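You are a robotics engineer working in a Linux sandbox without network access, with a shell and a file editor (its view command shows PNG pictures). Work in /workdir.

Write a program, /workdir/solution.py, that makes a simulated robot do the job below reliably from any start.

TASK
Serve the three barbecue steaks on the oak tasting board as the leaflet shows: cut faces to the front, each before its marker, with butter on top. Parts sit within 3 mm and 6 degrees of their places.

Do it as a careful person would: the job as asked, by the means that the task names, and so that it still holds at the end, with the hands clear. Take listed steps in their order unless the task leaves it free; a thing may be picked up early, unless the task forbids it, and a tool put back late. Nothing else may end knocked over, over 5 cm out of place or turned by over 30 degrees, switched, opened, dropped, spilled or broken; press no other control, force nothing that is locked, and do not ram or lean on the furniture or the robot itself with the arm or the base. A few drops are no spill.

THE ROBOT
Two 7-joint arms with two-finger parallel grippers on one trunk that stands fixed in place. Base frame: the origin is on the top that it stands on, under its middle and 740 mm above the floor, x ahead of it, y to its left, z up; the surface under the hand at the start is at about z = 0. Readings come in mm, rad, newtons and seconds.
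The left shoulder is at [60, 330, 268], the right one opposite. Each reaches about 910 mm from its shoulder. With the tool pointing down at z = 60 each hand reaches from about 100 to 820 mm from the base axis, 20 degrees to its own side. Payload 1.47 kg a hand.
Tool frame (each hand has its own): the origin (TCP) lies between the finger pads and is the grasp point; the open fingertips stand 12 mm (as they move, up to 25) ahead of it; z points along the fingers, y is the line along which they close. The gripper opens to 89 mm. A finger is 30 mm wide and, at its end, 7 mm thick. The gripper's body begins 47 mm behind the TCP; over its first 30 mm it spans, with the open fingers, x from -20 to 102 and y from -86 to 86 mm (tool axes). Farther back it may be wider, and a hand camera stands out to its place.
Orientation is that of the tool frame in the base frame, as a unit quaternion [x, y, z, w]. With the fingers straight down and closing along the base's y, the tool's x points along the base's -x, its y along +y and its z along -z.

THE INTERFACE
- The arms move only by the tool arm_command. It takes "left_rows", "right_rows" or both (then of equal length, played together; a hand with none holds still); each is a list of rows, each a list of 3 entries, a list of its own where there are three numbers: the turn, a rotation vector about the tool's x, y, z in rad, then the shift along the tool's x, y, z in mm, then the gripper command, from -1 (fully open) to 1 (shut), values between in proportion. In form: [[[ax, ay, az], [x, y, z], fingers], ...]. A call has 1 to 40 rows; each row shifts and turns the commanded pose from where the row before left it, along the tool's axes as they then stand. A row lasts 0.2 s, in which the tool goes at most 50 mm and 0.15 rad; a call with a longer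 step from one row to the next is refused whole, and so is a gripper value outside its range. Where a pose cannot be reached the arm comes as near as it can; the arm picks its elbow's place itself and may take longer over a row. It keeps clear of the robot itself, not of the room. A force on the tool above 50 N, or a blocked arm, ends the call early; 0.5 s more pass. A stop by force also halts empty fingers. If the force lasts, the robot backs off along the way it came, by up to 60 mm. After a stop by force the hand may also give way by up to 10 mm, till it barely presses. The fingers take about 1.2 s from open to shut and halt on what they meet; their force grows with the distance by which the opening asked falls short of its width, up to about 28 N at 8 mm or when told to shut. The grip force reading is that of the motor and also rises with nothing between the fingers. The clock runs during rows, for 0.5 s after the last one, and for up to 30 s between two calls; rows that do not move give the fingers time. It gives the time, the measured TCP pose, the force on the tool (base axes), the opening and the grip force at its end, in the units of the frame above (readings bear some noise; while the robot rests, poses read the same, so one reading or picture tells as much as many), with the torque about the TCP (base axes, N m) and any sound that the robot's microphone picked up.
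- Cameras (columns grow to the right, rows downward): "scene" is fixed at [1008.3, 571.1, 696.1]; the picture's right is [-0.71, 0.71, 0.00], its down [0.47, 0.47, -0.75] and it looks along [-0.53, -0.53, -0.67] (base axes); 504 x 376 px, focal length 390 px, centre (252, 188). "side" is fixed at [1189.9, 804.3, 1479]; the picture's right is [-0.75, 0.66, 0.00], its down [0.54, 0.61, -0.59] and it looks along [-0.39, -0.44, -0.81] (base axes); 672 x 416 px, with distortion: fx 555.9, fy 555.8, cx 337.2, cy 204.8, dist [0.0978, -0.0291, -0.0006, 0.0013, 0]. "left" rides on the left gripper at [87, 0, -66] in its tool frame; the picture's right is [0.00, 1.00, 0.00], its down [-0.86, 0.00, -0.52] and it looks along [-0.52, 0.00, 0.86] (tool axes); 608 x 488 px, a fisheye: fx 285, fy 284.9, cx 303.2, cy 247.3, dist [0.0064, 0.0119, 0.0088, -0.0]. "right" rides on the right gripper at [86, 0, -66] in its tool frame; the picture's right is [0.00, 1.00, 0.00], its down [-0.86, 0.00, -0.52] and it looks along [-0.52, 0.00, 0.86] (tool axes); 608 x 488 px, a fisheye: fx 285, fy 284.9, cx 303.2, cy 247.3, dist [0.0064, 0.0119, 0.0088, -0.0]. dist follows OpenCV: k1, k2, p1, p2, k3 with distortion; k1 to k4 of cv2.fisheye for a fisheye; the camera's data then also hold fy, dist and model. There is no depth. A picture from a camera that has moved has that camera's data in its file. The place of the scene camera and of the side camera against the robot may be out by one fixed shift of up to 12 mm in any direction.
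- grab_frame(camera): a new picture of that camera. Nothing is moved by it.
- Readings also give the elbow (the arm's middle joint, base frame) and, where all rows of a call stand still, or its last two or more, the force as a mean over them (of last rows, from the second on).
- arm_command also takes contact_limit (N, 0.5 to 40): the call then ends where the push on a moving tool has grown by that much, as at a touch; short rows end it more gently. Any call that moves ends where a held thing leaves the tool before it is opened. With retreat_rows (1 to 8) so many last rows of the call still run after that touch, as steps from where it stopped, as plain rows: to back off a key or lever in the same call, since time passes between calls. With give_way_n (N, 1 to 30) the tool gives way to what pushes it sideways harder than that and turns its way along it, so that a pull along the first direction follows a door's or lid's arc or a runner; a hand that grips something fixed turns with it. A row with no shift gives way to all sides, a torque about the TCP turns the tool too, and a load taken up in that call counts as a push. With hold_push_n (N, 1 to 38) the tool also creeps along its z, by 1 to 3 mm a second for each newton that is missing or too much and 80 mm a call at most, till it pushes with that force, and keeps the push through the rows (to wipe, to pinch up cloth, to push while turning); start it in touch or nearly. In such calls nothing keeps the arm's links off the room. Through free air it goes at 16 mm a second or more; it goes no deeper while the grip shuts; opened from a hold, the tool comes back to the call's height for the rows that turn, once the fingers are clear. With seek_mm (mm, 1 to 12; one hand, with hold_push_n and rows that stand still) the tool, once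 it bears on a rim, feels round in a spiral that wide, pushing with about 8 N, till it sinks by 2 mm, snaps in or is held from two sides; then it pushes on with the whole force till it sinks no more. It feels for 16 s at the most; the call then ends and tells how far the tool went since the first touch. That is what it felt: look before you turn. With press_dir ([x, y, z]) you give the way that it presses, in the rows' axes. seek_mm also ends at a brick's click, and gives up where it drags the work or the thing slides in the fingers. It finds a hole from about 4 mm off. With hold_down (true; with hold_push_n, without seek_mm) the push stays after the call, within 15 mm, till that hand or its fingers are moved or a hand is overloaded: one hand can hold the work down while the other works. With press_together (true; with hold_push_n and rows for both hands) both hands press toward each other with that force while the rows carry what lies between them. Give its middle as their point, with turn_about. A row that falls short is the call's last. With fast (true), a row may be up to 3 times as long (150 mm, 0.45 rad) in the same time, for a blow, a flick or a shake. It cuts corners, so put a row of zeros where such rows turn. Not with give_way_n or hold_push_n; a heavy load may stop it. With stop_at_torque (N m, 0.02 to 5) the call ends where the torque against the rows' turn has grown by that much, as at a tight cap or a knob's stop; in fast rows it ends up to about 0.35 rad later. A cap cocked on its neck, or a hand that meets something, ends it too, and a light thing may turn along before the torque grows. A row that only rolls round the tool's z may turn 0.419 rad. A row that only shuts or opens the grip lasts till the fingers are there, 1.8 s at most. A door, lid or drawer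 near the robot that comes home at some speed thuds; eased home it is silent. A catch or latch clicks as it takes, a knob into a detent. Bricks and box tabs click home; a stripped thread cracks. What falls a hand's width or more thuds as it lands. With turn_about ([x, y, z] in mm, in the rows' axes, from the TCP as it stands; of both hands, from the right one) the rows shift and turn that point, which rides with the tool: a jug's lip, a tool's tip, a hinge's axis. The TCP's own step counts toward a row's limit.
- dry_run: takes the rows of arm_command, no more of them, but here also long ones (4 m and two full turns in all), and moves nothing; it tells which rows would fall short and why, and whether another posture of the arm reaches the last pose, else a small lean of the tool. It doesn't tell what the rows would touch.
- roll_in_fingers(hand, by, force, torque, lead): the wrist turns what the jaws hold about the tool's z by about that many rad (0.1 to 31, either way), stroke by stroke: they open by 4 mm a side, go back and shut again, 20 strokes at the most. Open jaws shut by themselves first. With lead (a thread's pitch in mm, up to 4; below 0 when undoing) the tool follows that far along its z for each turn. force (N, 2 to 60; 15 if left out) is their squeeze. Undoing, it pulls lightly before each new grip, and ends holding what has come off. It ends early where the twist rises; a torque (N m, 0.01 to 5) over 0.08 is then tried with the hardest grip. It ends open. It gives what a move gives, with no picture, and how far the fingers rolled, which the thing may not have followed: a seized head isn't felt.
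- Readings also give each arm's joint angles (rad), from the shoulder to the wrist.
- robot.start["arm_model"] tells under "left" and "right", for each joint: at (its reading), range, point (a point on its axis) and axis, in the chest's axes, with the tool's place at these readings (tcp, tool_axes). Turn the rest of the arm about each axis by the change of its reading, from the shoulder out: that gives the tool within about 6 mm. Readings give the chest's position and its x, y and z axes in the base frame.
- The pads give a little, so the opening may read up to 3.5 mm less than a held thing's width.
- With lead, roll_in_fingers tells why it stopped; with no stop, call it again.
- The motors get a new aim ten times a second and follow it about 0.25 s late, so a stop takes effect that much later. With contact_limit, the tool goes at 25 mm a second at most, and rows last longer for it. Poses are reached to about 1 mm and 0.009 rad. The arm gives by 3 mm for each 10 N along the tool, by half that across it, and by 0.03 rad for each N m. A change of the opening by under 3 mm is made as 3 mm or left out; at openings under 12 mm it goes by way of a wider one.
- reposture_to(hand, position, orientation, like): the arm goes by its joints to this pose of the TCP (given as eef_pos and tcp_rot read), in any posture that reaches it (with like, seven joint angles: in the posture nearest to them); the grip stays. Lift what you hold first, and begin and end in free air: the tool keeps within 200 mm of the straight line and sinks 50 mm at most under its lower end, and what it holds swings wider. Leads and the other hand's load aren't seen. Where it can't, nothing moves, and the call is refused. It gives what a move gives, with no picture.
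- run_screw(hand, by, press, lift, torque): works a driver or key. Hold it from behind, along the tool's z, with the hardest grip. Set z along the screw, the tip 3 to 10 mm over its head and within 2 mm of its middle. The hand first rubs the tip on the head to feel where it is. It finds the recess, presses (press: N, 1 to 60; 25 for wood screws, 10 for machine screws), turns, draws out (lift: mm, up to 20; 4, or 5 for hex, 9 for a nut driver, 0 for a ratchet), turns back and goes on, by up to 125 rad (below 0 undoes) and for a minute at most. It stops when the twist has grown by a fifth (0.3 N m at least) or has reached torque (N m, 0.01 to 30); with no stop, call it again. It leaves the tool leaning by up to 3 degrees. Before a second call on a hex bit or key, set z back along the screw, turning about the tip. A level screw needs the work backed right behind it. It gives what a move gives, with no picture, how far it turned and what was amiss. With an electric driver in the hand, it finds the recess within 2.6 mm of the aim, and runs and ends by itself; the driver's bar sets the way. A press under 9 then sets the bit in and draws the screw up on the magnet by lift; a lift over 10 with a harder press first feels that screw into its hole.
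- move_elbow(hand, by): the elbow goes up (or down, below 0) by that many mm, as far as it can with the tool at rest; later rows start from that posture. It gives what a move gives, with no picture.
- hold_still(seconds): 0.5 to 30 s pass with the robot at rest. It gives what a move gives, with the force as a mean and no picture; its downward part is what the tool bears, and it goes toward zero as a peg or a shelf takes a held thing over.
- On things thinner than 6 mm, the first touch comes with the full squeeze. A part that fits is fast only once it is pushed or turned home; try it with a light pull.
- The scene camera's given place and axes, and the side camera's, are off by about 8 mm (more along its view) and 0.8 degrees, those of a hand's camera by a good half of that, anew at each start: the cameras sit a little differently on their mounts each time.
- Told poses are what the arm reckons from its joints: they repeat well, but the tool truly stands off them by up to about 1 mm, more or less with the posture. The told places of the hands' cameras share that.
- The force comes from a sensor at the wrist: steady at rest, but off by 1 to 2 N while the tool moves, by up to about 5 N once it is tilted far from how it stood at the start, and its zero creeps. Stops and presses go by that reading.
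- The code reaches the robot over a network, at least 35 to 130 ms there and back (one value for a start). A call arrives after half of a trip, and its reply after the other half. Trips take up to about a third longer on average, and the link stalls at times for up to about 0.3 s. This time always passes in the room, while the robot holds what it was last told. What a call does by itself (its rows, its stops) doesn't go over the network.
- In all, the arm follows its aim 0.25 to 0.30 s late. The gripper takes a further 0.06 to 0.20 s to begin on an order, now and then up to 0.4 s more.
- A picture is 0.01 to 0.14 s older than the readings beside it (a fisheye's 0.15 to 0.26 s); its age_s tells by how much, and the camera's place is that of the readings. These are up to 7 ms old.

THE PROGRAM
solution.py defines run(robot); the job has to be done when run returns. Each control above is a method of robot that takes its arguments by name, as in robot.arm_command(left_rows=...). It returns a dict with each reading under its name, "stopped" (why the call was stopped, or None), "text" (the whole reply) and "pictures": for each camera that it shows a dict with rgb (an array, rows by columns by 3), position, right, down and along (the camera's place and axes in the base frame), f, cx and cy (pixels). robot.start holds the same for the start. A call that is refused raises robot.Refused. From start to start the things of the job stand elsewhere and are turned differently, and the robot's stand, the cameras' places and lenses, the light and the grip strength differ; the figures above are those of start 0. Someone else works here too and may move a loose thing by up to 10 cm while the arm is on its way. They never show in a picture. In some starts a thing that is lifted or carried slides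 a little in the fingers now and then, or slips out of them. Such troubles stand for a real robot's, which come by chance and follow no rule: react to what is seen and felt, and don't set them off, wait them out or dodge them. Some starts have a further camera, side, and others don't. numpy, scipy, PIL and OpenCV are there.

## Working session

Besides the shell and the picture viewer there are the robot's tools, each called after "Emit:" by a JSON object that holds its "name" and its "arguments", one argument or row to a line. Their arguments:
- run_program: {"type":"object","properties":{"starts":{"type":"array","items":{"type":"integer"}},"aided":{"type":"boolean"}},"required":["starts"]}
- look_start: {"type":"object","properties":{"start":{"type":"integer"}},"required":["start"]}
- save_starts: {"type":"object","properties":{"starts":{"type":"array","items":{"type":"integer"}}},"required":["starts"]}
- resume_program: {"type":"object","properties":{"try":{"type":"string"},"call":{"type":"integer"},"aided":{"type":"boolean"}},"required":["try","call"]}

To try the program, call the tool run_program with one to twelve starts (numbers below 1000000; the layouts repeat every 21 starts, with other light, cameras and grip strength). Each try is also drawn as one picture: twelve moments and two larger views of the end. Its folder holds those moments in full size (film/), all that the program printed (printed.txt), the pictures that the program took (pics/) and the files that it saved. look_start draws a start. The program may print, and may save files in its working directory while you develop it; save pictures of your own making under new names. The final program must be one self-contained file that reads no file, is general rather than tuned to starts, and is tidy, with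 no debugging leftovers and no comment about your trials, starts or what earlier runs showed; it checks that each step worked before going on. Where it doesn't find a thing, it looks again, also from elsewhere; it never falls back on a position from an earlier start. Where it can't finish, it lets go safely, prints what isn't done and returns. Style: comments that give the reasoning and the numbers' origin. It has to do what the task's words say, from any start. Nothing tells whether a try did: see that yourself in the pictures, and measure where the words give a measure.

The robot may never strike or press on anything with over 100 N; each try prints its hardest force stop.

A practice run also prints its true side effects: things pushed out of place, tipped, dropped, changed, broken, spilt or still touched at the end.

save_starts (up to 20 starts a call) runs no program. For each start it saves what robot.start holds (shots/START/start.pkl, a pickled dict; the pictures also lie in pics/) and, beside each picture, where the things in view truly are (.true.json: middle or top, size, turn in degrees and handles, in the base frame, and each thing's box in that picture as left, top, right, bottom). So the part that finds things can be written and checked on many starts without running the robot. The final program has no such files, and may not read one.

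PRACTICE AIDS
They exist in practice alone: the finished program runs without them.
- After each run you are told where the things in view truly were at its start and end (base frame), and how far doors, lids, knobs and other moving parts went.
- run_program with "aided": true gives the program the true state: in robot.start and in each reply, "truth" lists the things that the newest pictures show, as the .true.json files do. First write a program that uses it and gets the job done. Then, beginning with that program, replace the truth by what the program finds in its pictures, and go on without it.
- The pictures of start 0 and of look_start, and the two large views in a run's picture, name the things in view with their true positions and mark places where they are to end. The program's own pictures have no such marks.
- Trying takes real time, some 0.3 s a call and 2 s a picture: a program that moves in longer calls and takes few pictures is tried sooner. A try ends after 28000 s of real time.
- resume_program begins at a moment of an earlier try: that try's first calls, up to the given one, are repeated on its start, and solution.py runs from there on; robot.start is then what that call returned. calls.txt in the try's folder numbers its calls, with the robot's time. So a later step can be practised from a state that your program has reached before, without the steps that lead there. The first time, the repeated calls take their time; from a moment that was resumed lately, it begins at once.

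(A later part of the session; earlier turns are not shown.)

View /workdir/v/a.png

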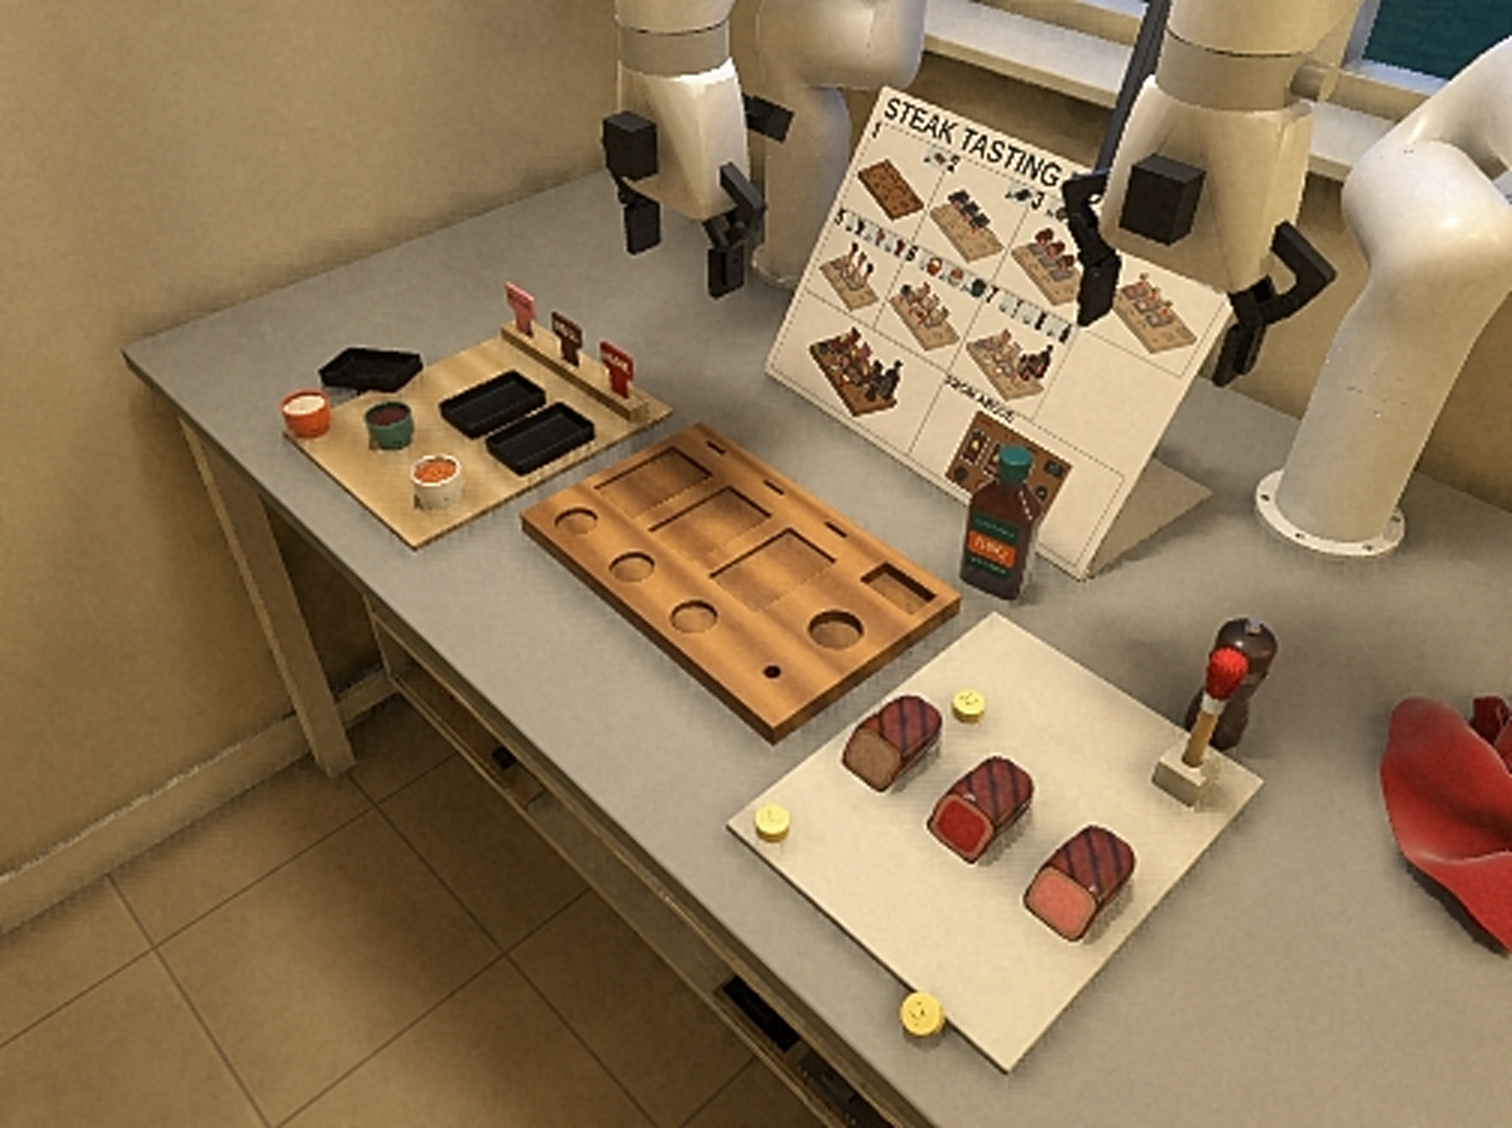

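View /workdir/v/b.png

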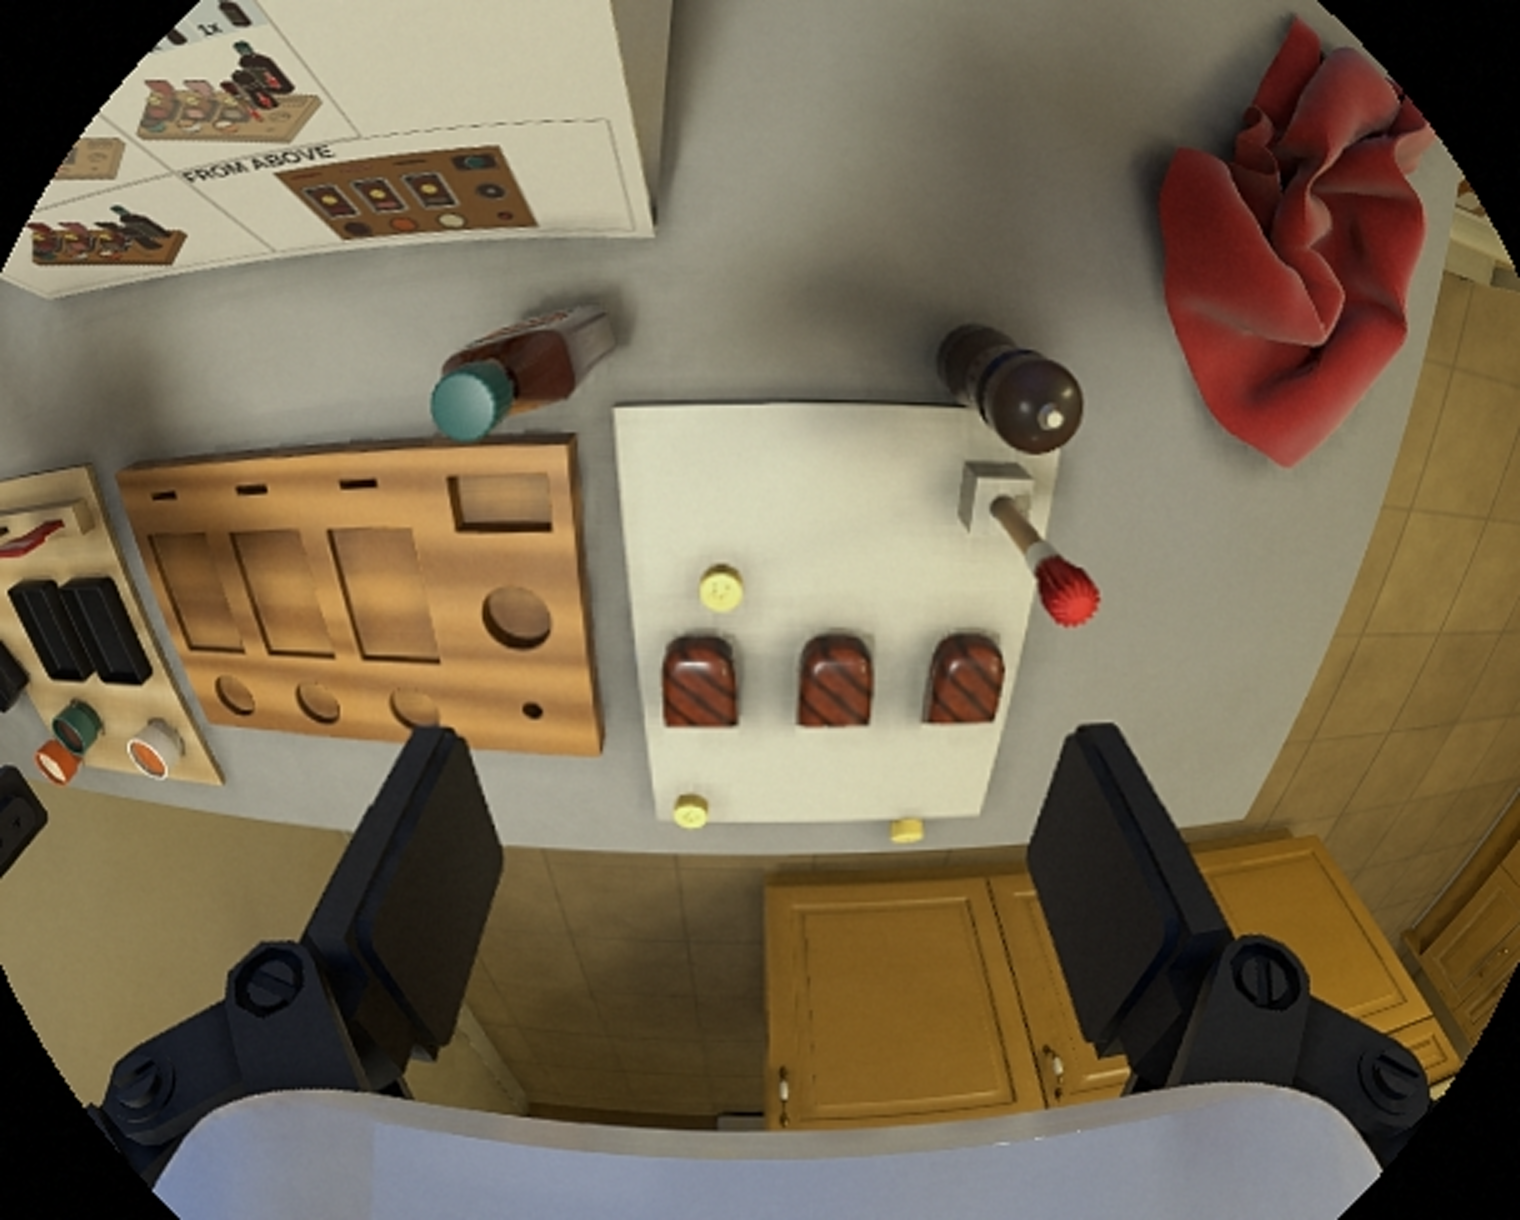

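View /workdir/v/c.png

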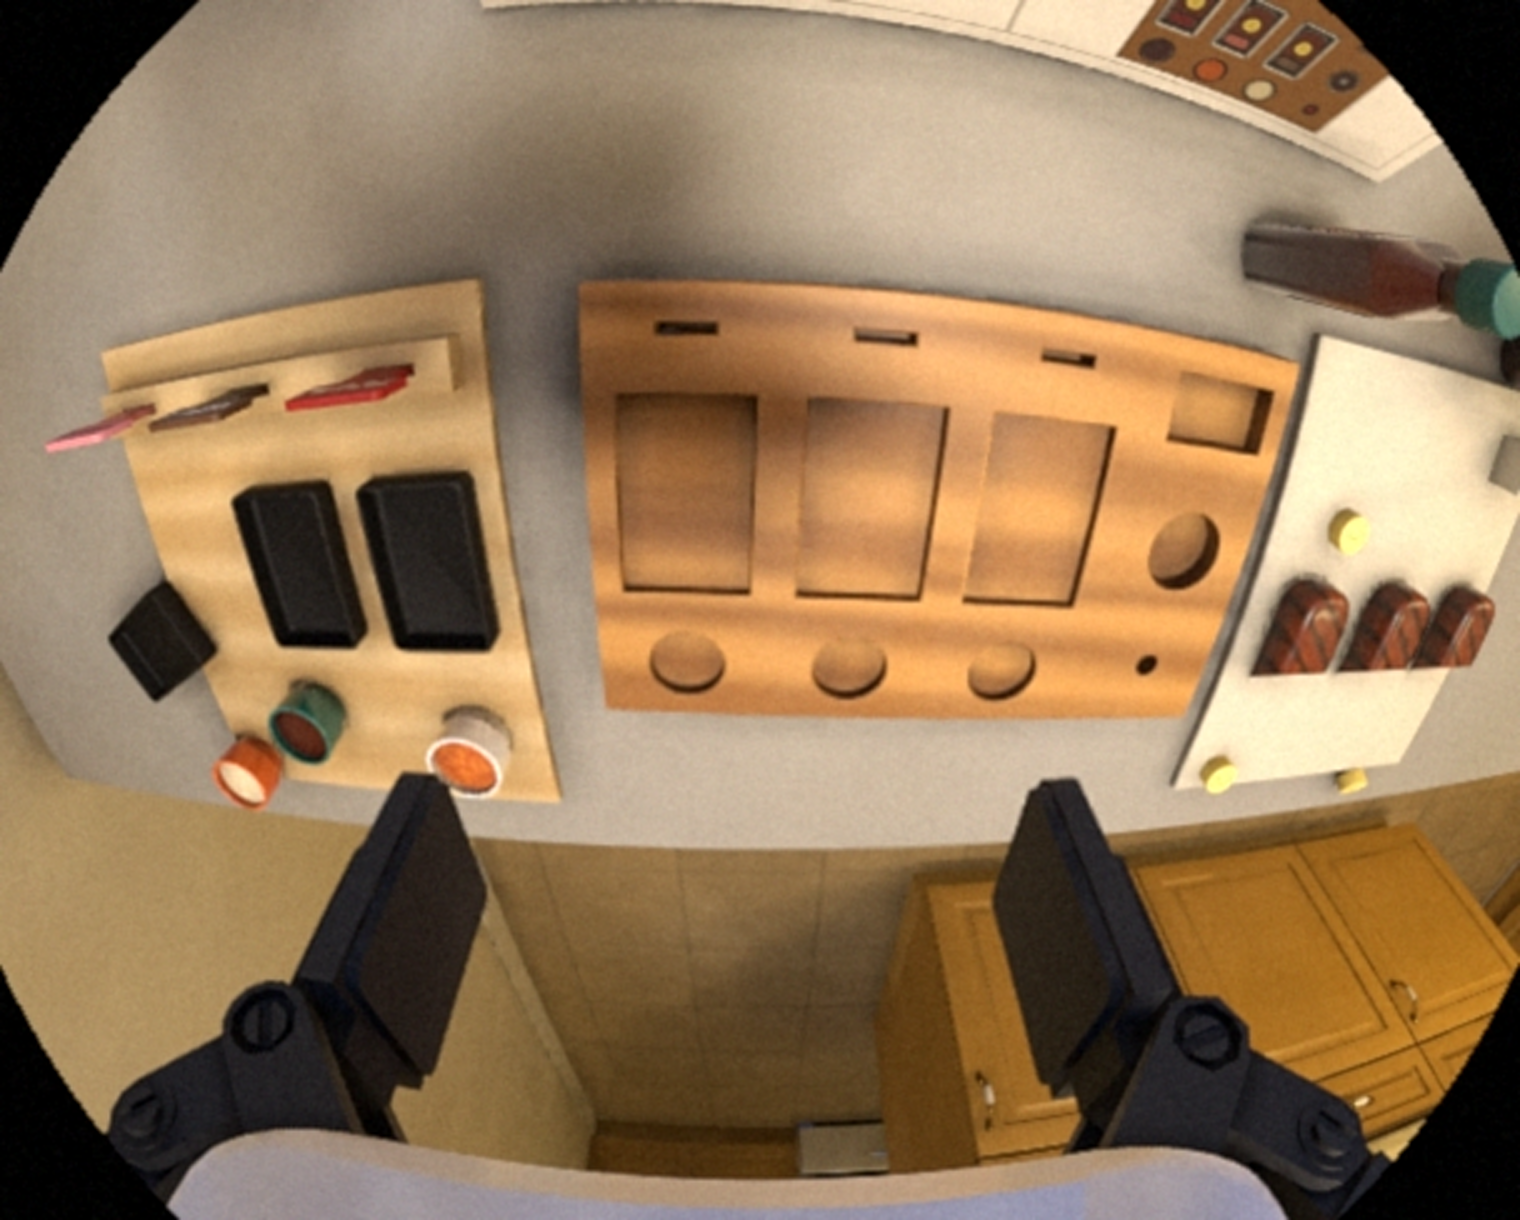

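```bash
cd /workdir; sed -n 120,400p v/truth.txt | sed 's/\.0//g' | awk '{$1=$1};1' | sed 's/\[[0-9]*, [0-9]*, [0-9]*\] \(-\?[0-9]* [0-9]* \[\)/\1/'; python3 -c "
import cv2, numpy as np
for k,(a,b) in enumerate([(0,6),(6,12),(12,18),(18,21)]):
    ims=[cv2.resize(cv2.imread(f'shots/{s}/pics/000_scene.png'),(756,564),interpolation=cv2.INTER_CUBIC) for s in range(a,b)]
    for s,i in zip(range(a,b),ims): cv2.putText(i,str(s),(5,25),0,1,(255,255,0),2)
    while len(ims)<6: ims.append(ims[0]*0)
    cv2.imwrite(f'v/m{k}.png',np.vstack([np.hstack(ims[i:i+2]) for i in (0,2,4)]))
"
```

```text
--- 7 ['left.png', 'right.png', 'scene.png', 'side.png']
barbecue sauce dip [605, -345, 25] 98 0 [9, 41]
cast iron dish [513, -329, 18] 90 0 [9, 27]
cast iron dish [513, -249, 18] 90 0 [9, 27]
cast iron dish [531, -419, 18] 1 0 [9, 27]
chili flakes dip [635, -275, 25] 13 0 [9, 41]
herb butter round [511, 401, 16] 28 0 [9, 22]
herb butter round [646, 192, 16] -133 0 [9, 22]
herb butter round [683, 279, 16] -130 0 [9, 22]
horseradish dip [697, -395, 21] -32 19 [-5, 46]
medium marker [416, -410, 43] 90 0 [11, 75]
medium steak [588, 402, 24] -52 0 [9, 38]
oak tasting board [505, -9, 11] 16 0 [0, 22]
rare marker [416, -250, 43] 90 0 [11, 75]
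rare steak [575, 309, 24] 90 0 [9, 38]
well done marker [416, -330, 43] 90 0 [11, 75]
well done steak [575, 229, 24] 90 0 [9, 38]
--- 8 ['left.png', 'right.png', 'scene.png', 'side.png']
barbecue sauce dip [625, -320, 25] 90 0 [9, 41]
cast iron dish [500, -454, 16] -5 9 [0, 32]
cast iron dish [512, -320, 18] 90 0 [9, 27]
cast iron dish [512, -240, 18] 90 0 [9, 27]
chili flakes dip [625, -240, 25] 90 0 [9, 41]
herb butter round [649, 192, 11] 7 33 [-2, 24]
herb butter round [649, 384, 16] -41 0 [9, 22]
herb butter round [688, 332, 12] -49 35 [-3, 27]
horseradish dip [581, -399, 25] -26 0 [9, 41]
medium marker [415, -400, 43] 90 0 [11, 75]
medium steak [550, 400, 24] 90 0 [9, 38]
oak tasting board [488, 0, 11] 92 0 [0, 22]
rare marker [415, -240, 43] 90 0 [11, 75]
rare steak [550, 320, 24] 90 0 [9, 38]
well done marker [415, -320, 43] 90 0 [11, 75]
well done steak [550, 240, 24] 90 0 [9, 38]
--- 9 ['left.png', 'right.png', 'scene.png', 'side.png']
barbecue sauce dip [607, -339, 25] -98 0 [9, 41]
cast iron dish [497, -479, 14] -156 6 [0, 29]
cast iron dish [512, -320, 18] 90 0 [9, 27]
cast iron dish [512, -240, 18] 90 0 [9, 27]
chili flakes dip [601, -246, 25] 111 0 [9, 41]
herb butter round [436, 318, 16] 109 0 [9, 22]
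herb butter round [468, 387, 16] -157 0 [9, 22]
herb butter round [671, 185, 7] -32 0 [0, 13]
horseradish dip [693, -233, 21] 76 23 [-4, 46]
medium marker [415, -400, 43] 90 0 [11, 75]
medium steak [550, 400, 24] 90 0 [9, 38]
oak tasting board [516, 1, 11] 87 0 [0, 22]
rare marker [415, -240, 43] 90 0 [11, 75]
rare steak [550, 320, 24] 90 0 [9, 38]
well done marker [415, -320, 43] 90 0 [11, 75]
well done steak [550, 240, 24] 90 0 [9, 38]
--- 10 ['left.png', 'right.png', 'scene.png', 'side.png']
barbecue sauce dip [625, -320, 25] 90 0 [9, 41]
cast iron dish [480, -325, 18] -84 0 [9, 27]
cast iron dish [512, -400, 18] 90 0 [9, 27]
cast iron dish [512, -240, 18] 90 0 [9, 27]
chili flakes dip [643, -386, 25] -88 0 [9, 41]
herb butter round [452, 357, 16] -114 0 [9, 22]
herb butter round [471, 240, 16] 79 0 [9, 22]
herb butter round [621, 368, 16] 38 0 [9, 22]
horseradish dip [637, -479, 16] -2 0 [0, 32]
medium marker [415, -400, 43] 90 0 [11, 75]
medium steak [550, 400, 24] 90 0 [9, 38]
oak tasting board [543, 14, 11] 91 0 [0, 22]
rare marker [415, -240, 43] 90 0 [11, 75]
rare steak [550, 320, 24] 90 0 [9, 38]
well done marker [415, -320, 43] 90 0 [11, 75]
well done steak [550, 240, 24] 90 0 [9, 38]
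--- 11 ['left.png', 'right.png', 'scene.png', 'side.png']
barbecue sauce dip [643, -328, 25] 87 0 [9, 41]
cast iron dish [517, -238, 18] 103 0 [9, 27]
cast iron dish [526, -402, 18] 87 0 [9, 27]
cast iron dish [530, -323, 18] 87 0 [9, 27]
chili flakes dip [646, -248, 25] 87 0 [9, 41]
herb butter round [469, 415, 16] 87 0 [9, 22]
herb butter round [481, 281, 16] -27 0 [9, 22]
herb butter round [688, 240, 11] 45 33 [-3, 26]
horseradish dip [651, -435, 25] 165 0 [9, 41]
medium marker [429, -398, 43] 87 0 [11, 75]
medium steak [550, 400, 24] 90 0 [9, 38]
oak tasting board [507, -6, 11] 85 0 [0, 22]
rare marker [436, -238, 43] 87 0 [11, 75]
rare steak [568, 313, 24] 96 0 [9, 38]
well done marker [433, -318, 43] 87 0 [11, 75]
well done steak [550, 240, 24] 90 0 [9, 38]
--- 12 ['left.png', 'right.png', 'scene.png', 'side.png']
barbecue sauce dip [625, -320, 25] 90 0 [9, 41]
cast iron dish [492, -448, 17] -125 9 [0, 34]
cast iron dish [512, -320, 18] 90 0 [9, 27]
cast iron dish [512, -240, 18] 90 0 [9, 27]
chili flakes dip [597, -258, 25] -76 0 [9, 41]
herb butter round [440, 323, 16] 116 0 [9, 22]
herb butter round [647, 439, 16] -78 0 [9, 22]
herb butter round [690, 297, 11] 80 29 [-2, 24]
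horseradish dip [600, -475, 16] -115 0 [0, 32]
medium marker [415, -400, 43] 90 0 [11, 75]
medium steak [550, 400, 24] 90 0 [9, 38]
oak tasting board [540, -6, 11] 88 0 [0, 22]
rare marker [415, -240, 43] 90 0 [11, 75]
rare steak [550, 320, 24] 90 0 [9, 38]
well done marker [415, -320, 43] 90 0 [11, 75]
well done steak [550, 240, 24] 90 0 [9, 38]
--- 13 ['left.png', 'right.png', 'scene.png', 'side.png']
barbecue sauce dip [641, -323, 25] -73 0 [9, 41]
cast iron dish [512, -400, 18] 90 0 [9, 27]
cast iron dish [512, -320, 18] 90 0 [9, 27]
cast iron dish [512, -240, 18] 90 0 [9, 27]
chili flakes dip [644, -249, 25] 80 0 [9, 41]
herb butter round [354, 302, 7] -20 0 [0, 13]
herb butter round [450, 352, 16] 101 0 [9, 22]
herb butter round [675, 221, 16] -124 0 [9, 22]
horseradish dip [600, -475, 16] 91 0 [0, 32]
medium marker [415, -400, 43] 90 0 [11, 75]
medium steak [550, 400, 24] 90 0 [9, 38]
oak tasting board [535, -3, 11] 94 0 [0, 22]
rare marker [415, -240, 43] 90 0 [11, 75]
rare steak [550, 320, 24] 90 0 [9, 38]
well done marker [415, -320, 43] 90 0 [11, 75]
well done steak [550, 240, 24] 90 0 [9, 38]
--- 14 ['left.png', 'right.png', 'scene.png', 'side.png']
barbecue sauce dip [575, -297, 25] 35 0 [9, 41]
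cast iron dish [462, -350, 18] 90 0 [9, 27]
cast iron dish [462, -270, 18] 90 0 [9, 27]
cast iron dish [462, -190, 18] 90 0 [9, 27]
chili flakes dip [575, -190, 25] 90 0 [9, 41]
herb butter round [560, 254, 16] 99 0 [9, 22]
herb butter round [573, 423, 16] -123 0 [9, 22]
herb butter round [582, 352, 16] 36 0 [9, 22]
horseradish dip [488, -429, 16] -173 0 [0, 32]
medium marker [365, -350, 43] 90 0 [11, 75]
medium steak [500, 450, 24] 90 0 [9, 38]
oak tasting board [513, 40, 11] 88 0 [0, 22]
rare marker [365, -190, 43] 90 0 [11, 75]
rare steak [486, 381, 24] 95 0 [9, 38]
well done marker [365, -270, 43] 90 0 [11, 75]
well done steak [496, 263, 24] -95 0 [9, 38]
--- 15 ['left.png', 'right.png', 'scene.png', 'side.png']
barbecue sauce dip [639, -304, 25] 178 0 [9, 41]
cast iron dish [512, -400, 18] 90 0 [9, 27]
cast iron dish [512, -320, 18] 90 0 [9, 27]
cast iron dish [512, -240, 18] 90 0 [9, 27]
chili flakes dip [598, -388, 25] -88 0 [9, 41]
herb butter round [642, 277, 16] -128 0 [9, 22]
herb butter round [652, 368, 16] 116 0 [9, 22]
herb butter round [654, 209, 12] 9 91 [-5, 28]
horseradish dip [587, -472, 16] -90 0 [0, 32]
medium marker [415, -400, 43] 90 0 [11, 75]
medium steak [529, 413, 24] 96 0 [9, 38]
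oak tasting board [536, -8, 11] 93 0 [0, 22]
rare marker [415, -240, 43] 90 0 [11, 75]
rare steak [537, 334, 24] 96 0 [9, 38]
well done marker [415, -320, 43] 90 0 [11, 75]
well done steak [532, 235, 24] 111 0 [9, 38]
--- 16 ['left.png', 'right.png', 'scene.png', 'side.png']
barbecue sauce dip [630, -385, 25] 140 0 [9, 41]
cast iron dish [512, -370, 18] 90 0 [9, 27]
cast iron dish [512, -290, 18] 90 0 [9, 27]
cast iron dish [522, -487, 18] 10 0 [9, 27]
chili flakes dip [627, -303, 25] -58 0 [9, 41]
herb butter round [353, 316, 7] -48 0 [0, 13]
herb butter round [653, 403, 7] -152 0 [0, 13]
herb butter round [688, 301, 16] 150 0 [9, 22]
horseradish dip [688, -505, 20] 66 18 [-4, 45]
medium marker [415, -450, 43] 90 0 [11, 75]
medium steak [564, 340, 24] 88 0 [9, 38]
oak tasting board [475, -57, 11] 87 0 [0, 22]
rare marker [415, -290, 43] 90 0 [11, 75]
rare steak [562, 260, 24] 88 0 [9, 38]
well done marker [415, -370, 43] 90 0 [11, 75]
well done steak [531, 166, 24] -57 0 [9, 38]
--- 17 ['left.png', 'right.png', 'scene.png', 'side.png']
barbecue sauce dip [625, -320, 25] 90 0 [9, 41]
cast iron dish [485, -239, 18] 79 0 [9, 27]
cast iron dish [512, -400, 18] 90 0 [9, 27]
cast iron dish [512, -320, 18] 90 0 [9, 27]
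chili flakes dip [616, -258, 25] 83 0 [9, 41]
herb butter round [590, 383, 16] 96 0 [9, 22]
herb butter round [632, 313, 16] -116 0 [9, 22]
herb butter round [692, 195, 7] -87 0 [0, 13]
horseradish dip [617, -469, 16] 50 0 [0, 32]
medium marker [415, -400, 43] 90 0 [11, 75]
medium steak [524, 408, 24] 99 0 [9, 38]
oak tasting board [531, -9, 11] 88 0 [0, 22]
rare marker [415, -240, 43] 90 0 [11, 75]
rare steak [550, 320, 24] 90 0 [9, 38]
well done marker [415, -320, 43] 90 0 [11, 75]
well done steak [550, 240, 24] 90 0 [9, 38]
--- 18 ['left.png', 'right.png', 'scene.png', 'side.png']
barbecue sauce dip [632, -386, 25] -100 0 [9, 41]
cast iron dish [499, -336, 18] 3 0 [9, 27]
cast iron dish [512, -240, 18] 90 0 [9, 27]
cast iron dish [538, -457, 16] -10 8 [0, 32]
chili flakes dip [640, -228, 25] -142 0 [9, 41]
herb butter round [656, 116, 7] -127 0 [0, 13]
herb butter round [659, 383, 16] 173 0 [9, 22]
herb butter round [687, 333, 12] 76 40 [-3, 27]
horseradish dip [667, -482, 16] 23 0 [0, 32]
medium marker [415, -400, 43] 90 0 [11, 75]
medium steak [550, 400, 24] 90 0 [9, 38]
oak tasting board [476, -1, 11] 91 0 [0, 22]
rare marker [415, -240, 43] 90 0 [11, 75]
rare steak [550, 320, 24] 90 0 [9, 38]
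well done marker [415, -320, 43] 90 0 [11, 75]
well done steak [548, 231, 24] -161 0 [9, 38]
--- 19 ['left.png', 'right.png', 'scene.png', 'side.png']
barbecue sauce dip [628, -319, 25] 92 0 [9, 41]
cast iron dish [497, -355, 18] -27 0 [9, 27]
cast iron dish [504, -479, 14] 5 6 [0, 28]
cast iron dish [512, -243, 18] 92 0 [9, 27]
chili flakes dip [625, -239, 25] 92 0 [9, 41]
herb butter round [414, 324, 16] -109 0 [9, 22]
herb butter round [469, 404, 16] 25 0 [9, 22]
herb butter round [640, 240, 16] 90 0 [9, 22]
horseradish dip [603, -414, 25] -16 0 [9, 41]
medium marker [421, -406, 43] 92 0 [11, 75]
medium steak [550, 400, 24] 90 0 [9, 38]
oak tasting board [501, -10, 11] 89 0 [0, 22]
rare marker [415, -246, 43] 92 0 [11, 75]
rare steak [550, 320, 24] 90 0 [9, 38]
well done marker [418, -326, 43] 92 0 [11, 75]
well done steak [538, 220, 24] -53 0 [9, 38]
--- 20 ['left.png', 'right.png', 'scene.png', 'side.png']
barbecue sauce dip [625, -320, 25] 90 0 [9, 41]
cast iron dish [512, -320, 18] 90 0 [9, 27]
cast iron dish [512, -240, 18] 90 0 [9, 27]
cast iron dish [538, -477, 14] -23 6 [0, 29]
chili flakes dip [625, -240, 25] 90 0 [9, 41]
herb butter round [489, 306, 16] -180 0 [9, 22]
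herb butter round [624, 187, 7] -40 0 [0, 13]
herb butter round [632, 337, 16] -134 0 [9, 22]
horseradish dip [697, -334, 20] -98 18 [-3, 43]
medium marker [415, -400, 43] 90 0 [11, 75]
medium steak [537, 405, 24] 68 0 [9, 38]
oak tasting board [512, -15, 11] -151 0 [0, 22]
rare marker [415, -240, 43] 90 0 [11, 75]
rare steak [550, 320, 24] 90 0 [9, 38]
well done marker [415, -320, 43] 90 0 [11, 75]
well done steak [550, 240, 24] 90 0 [9, 38]
```

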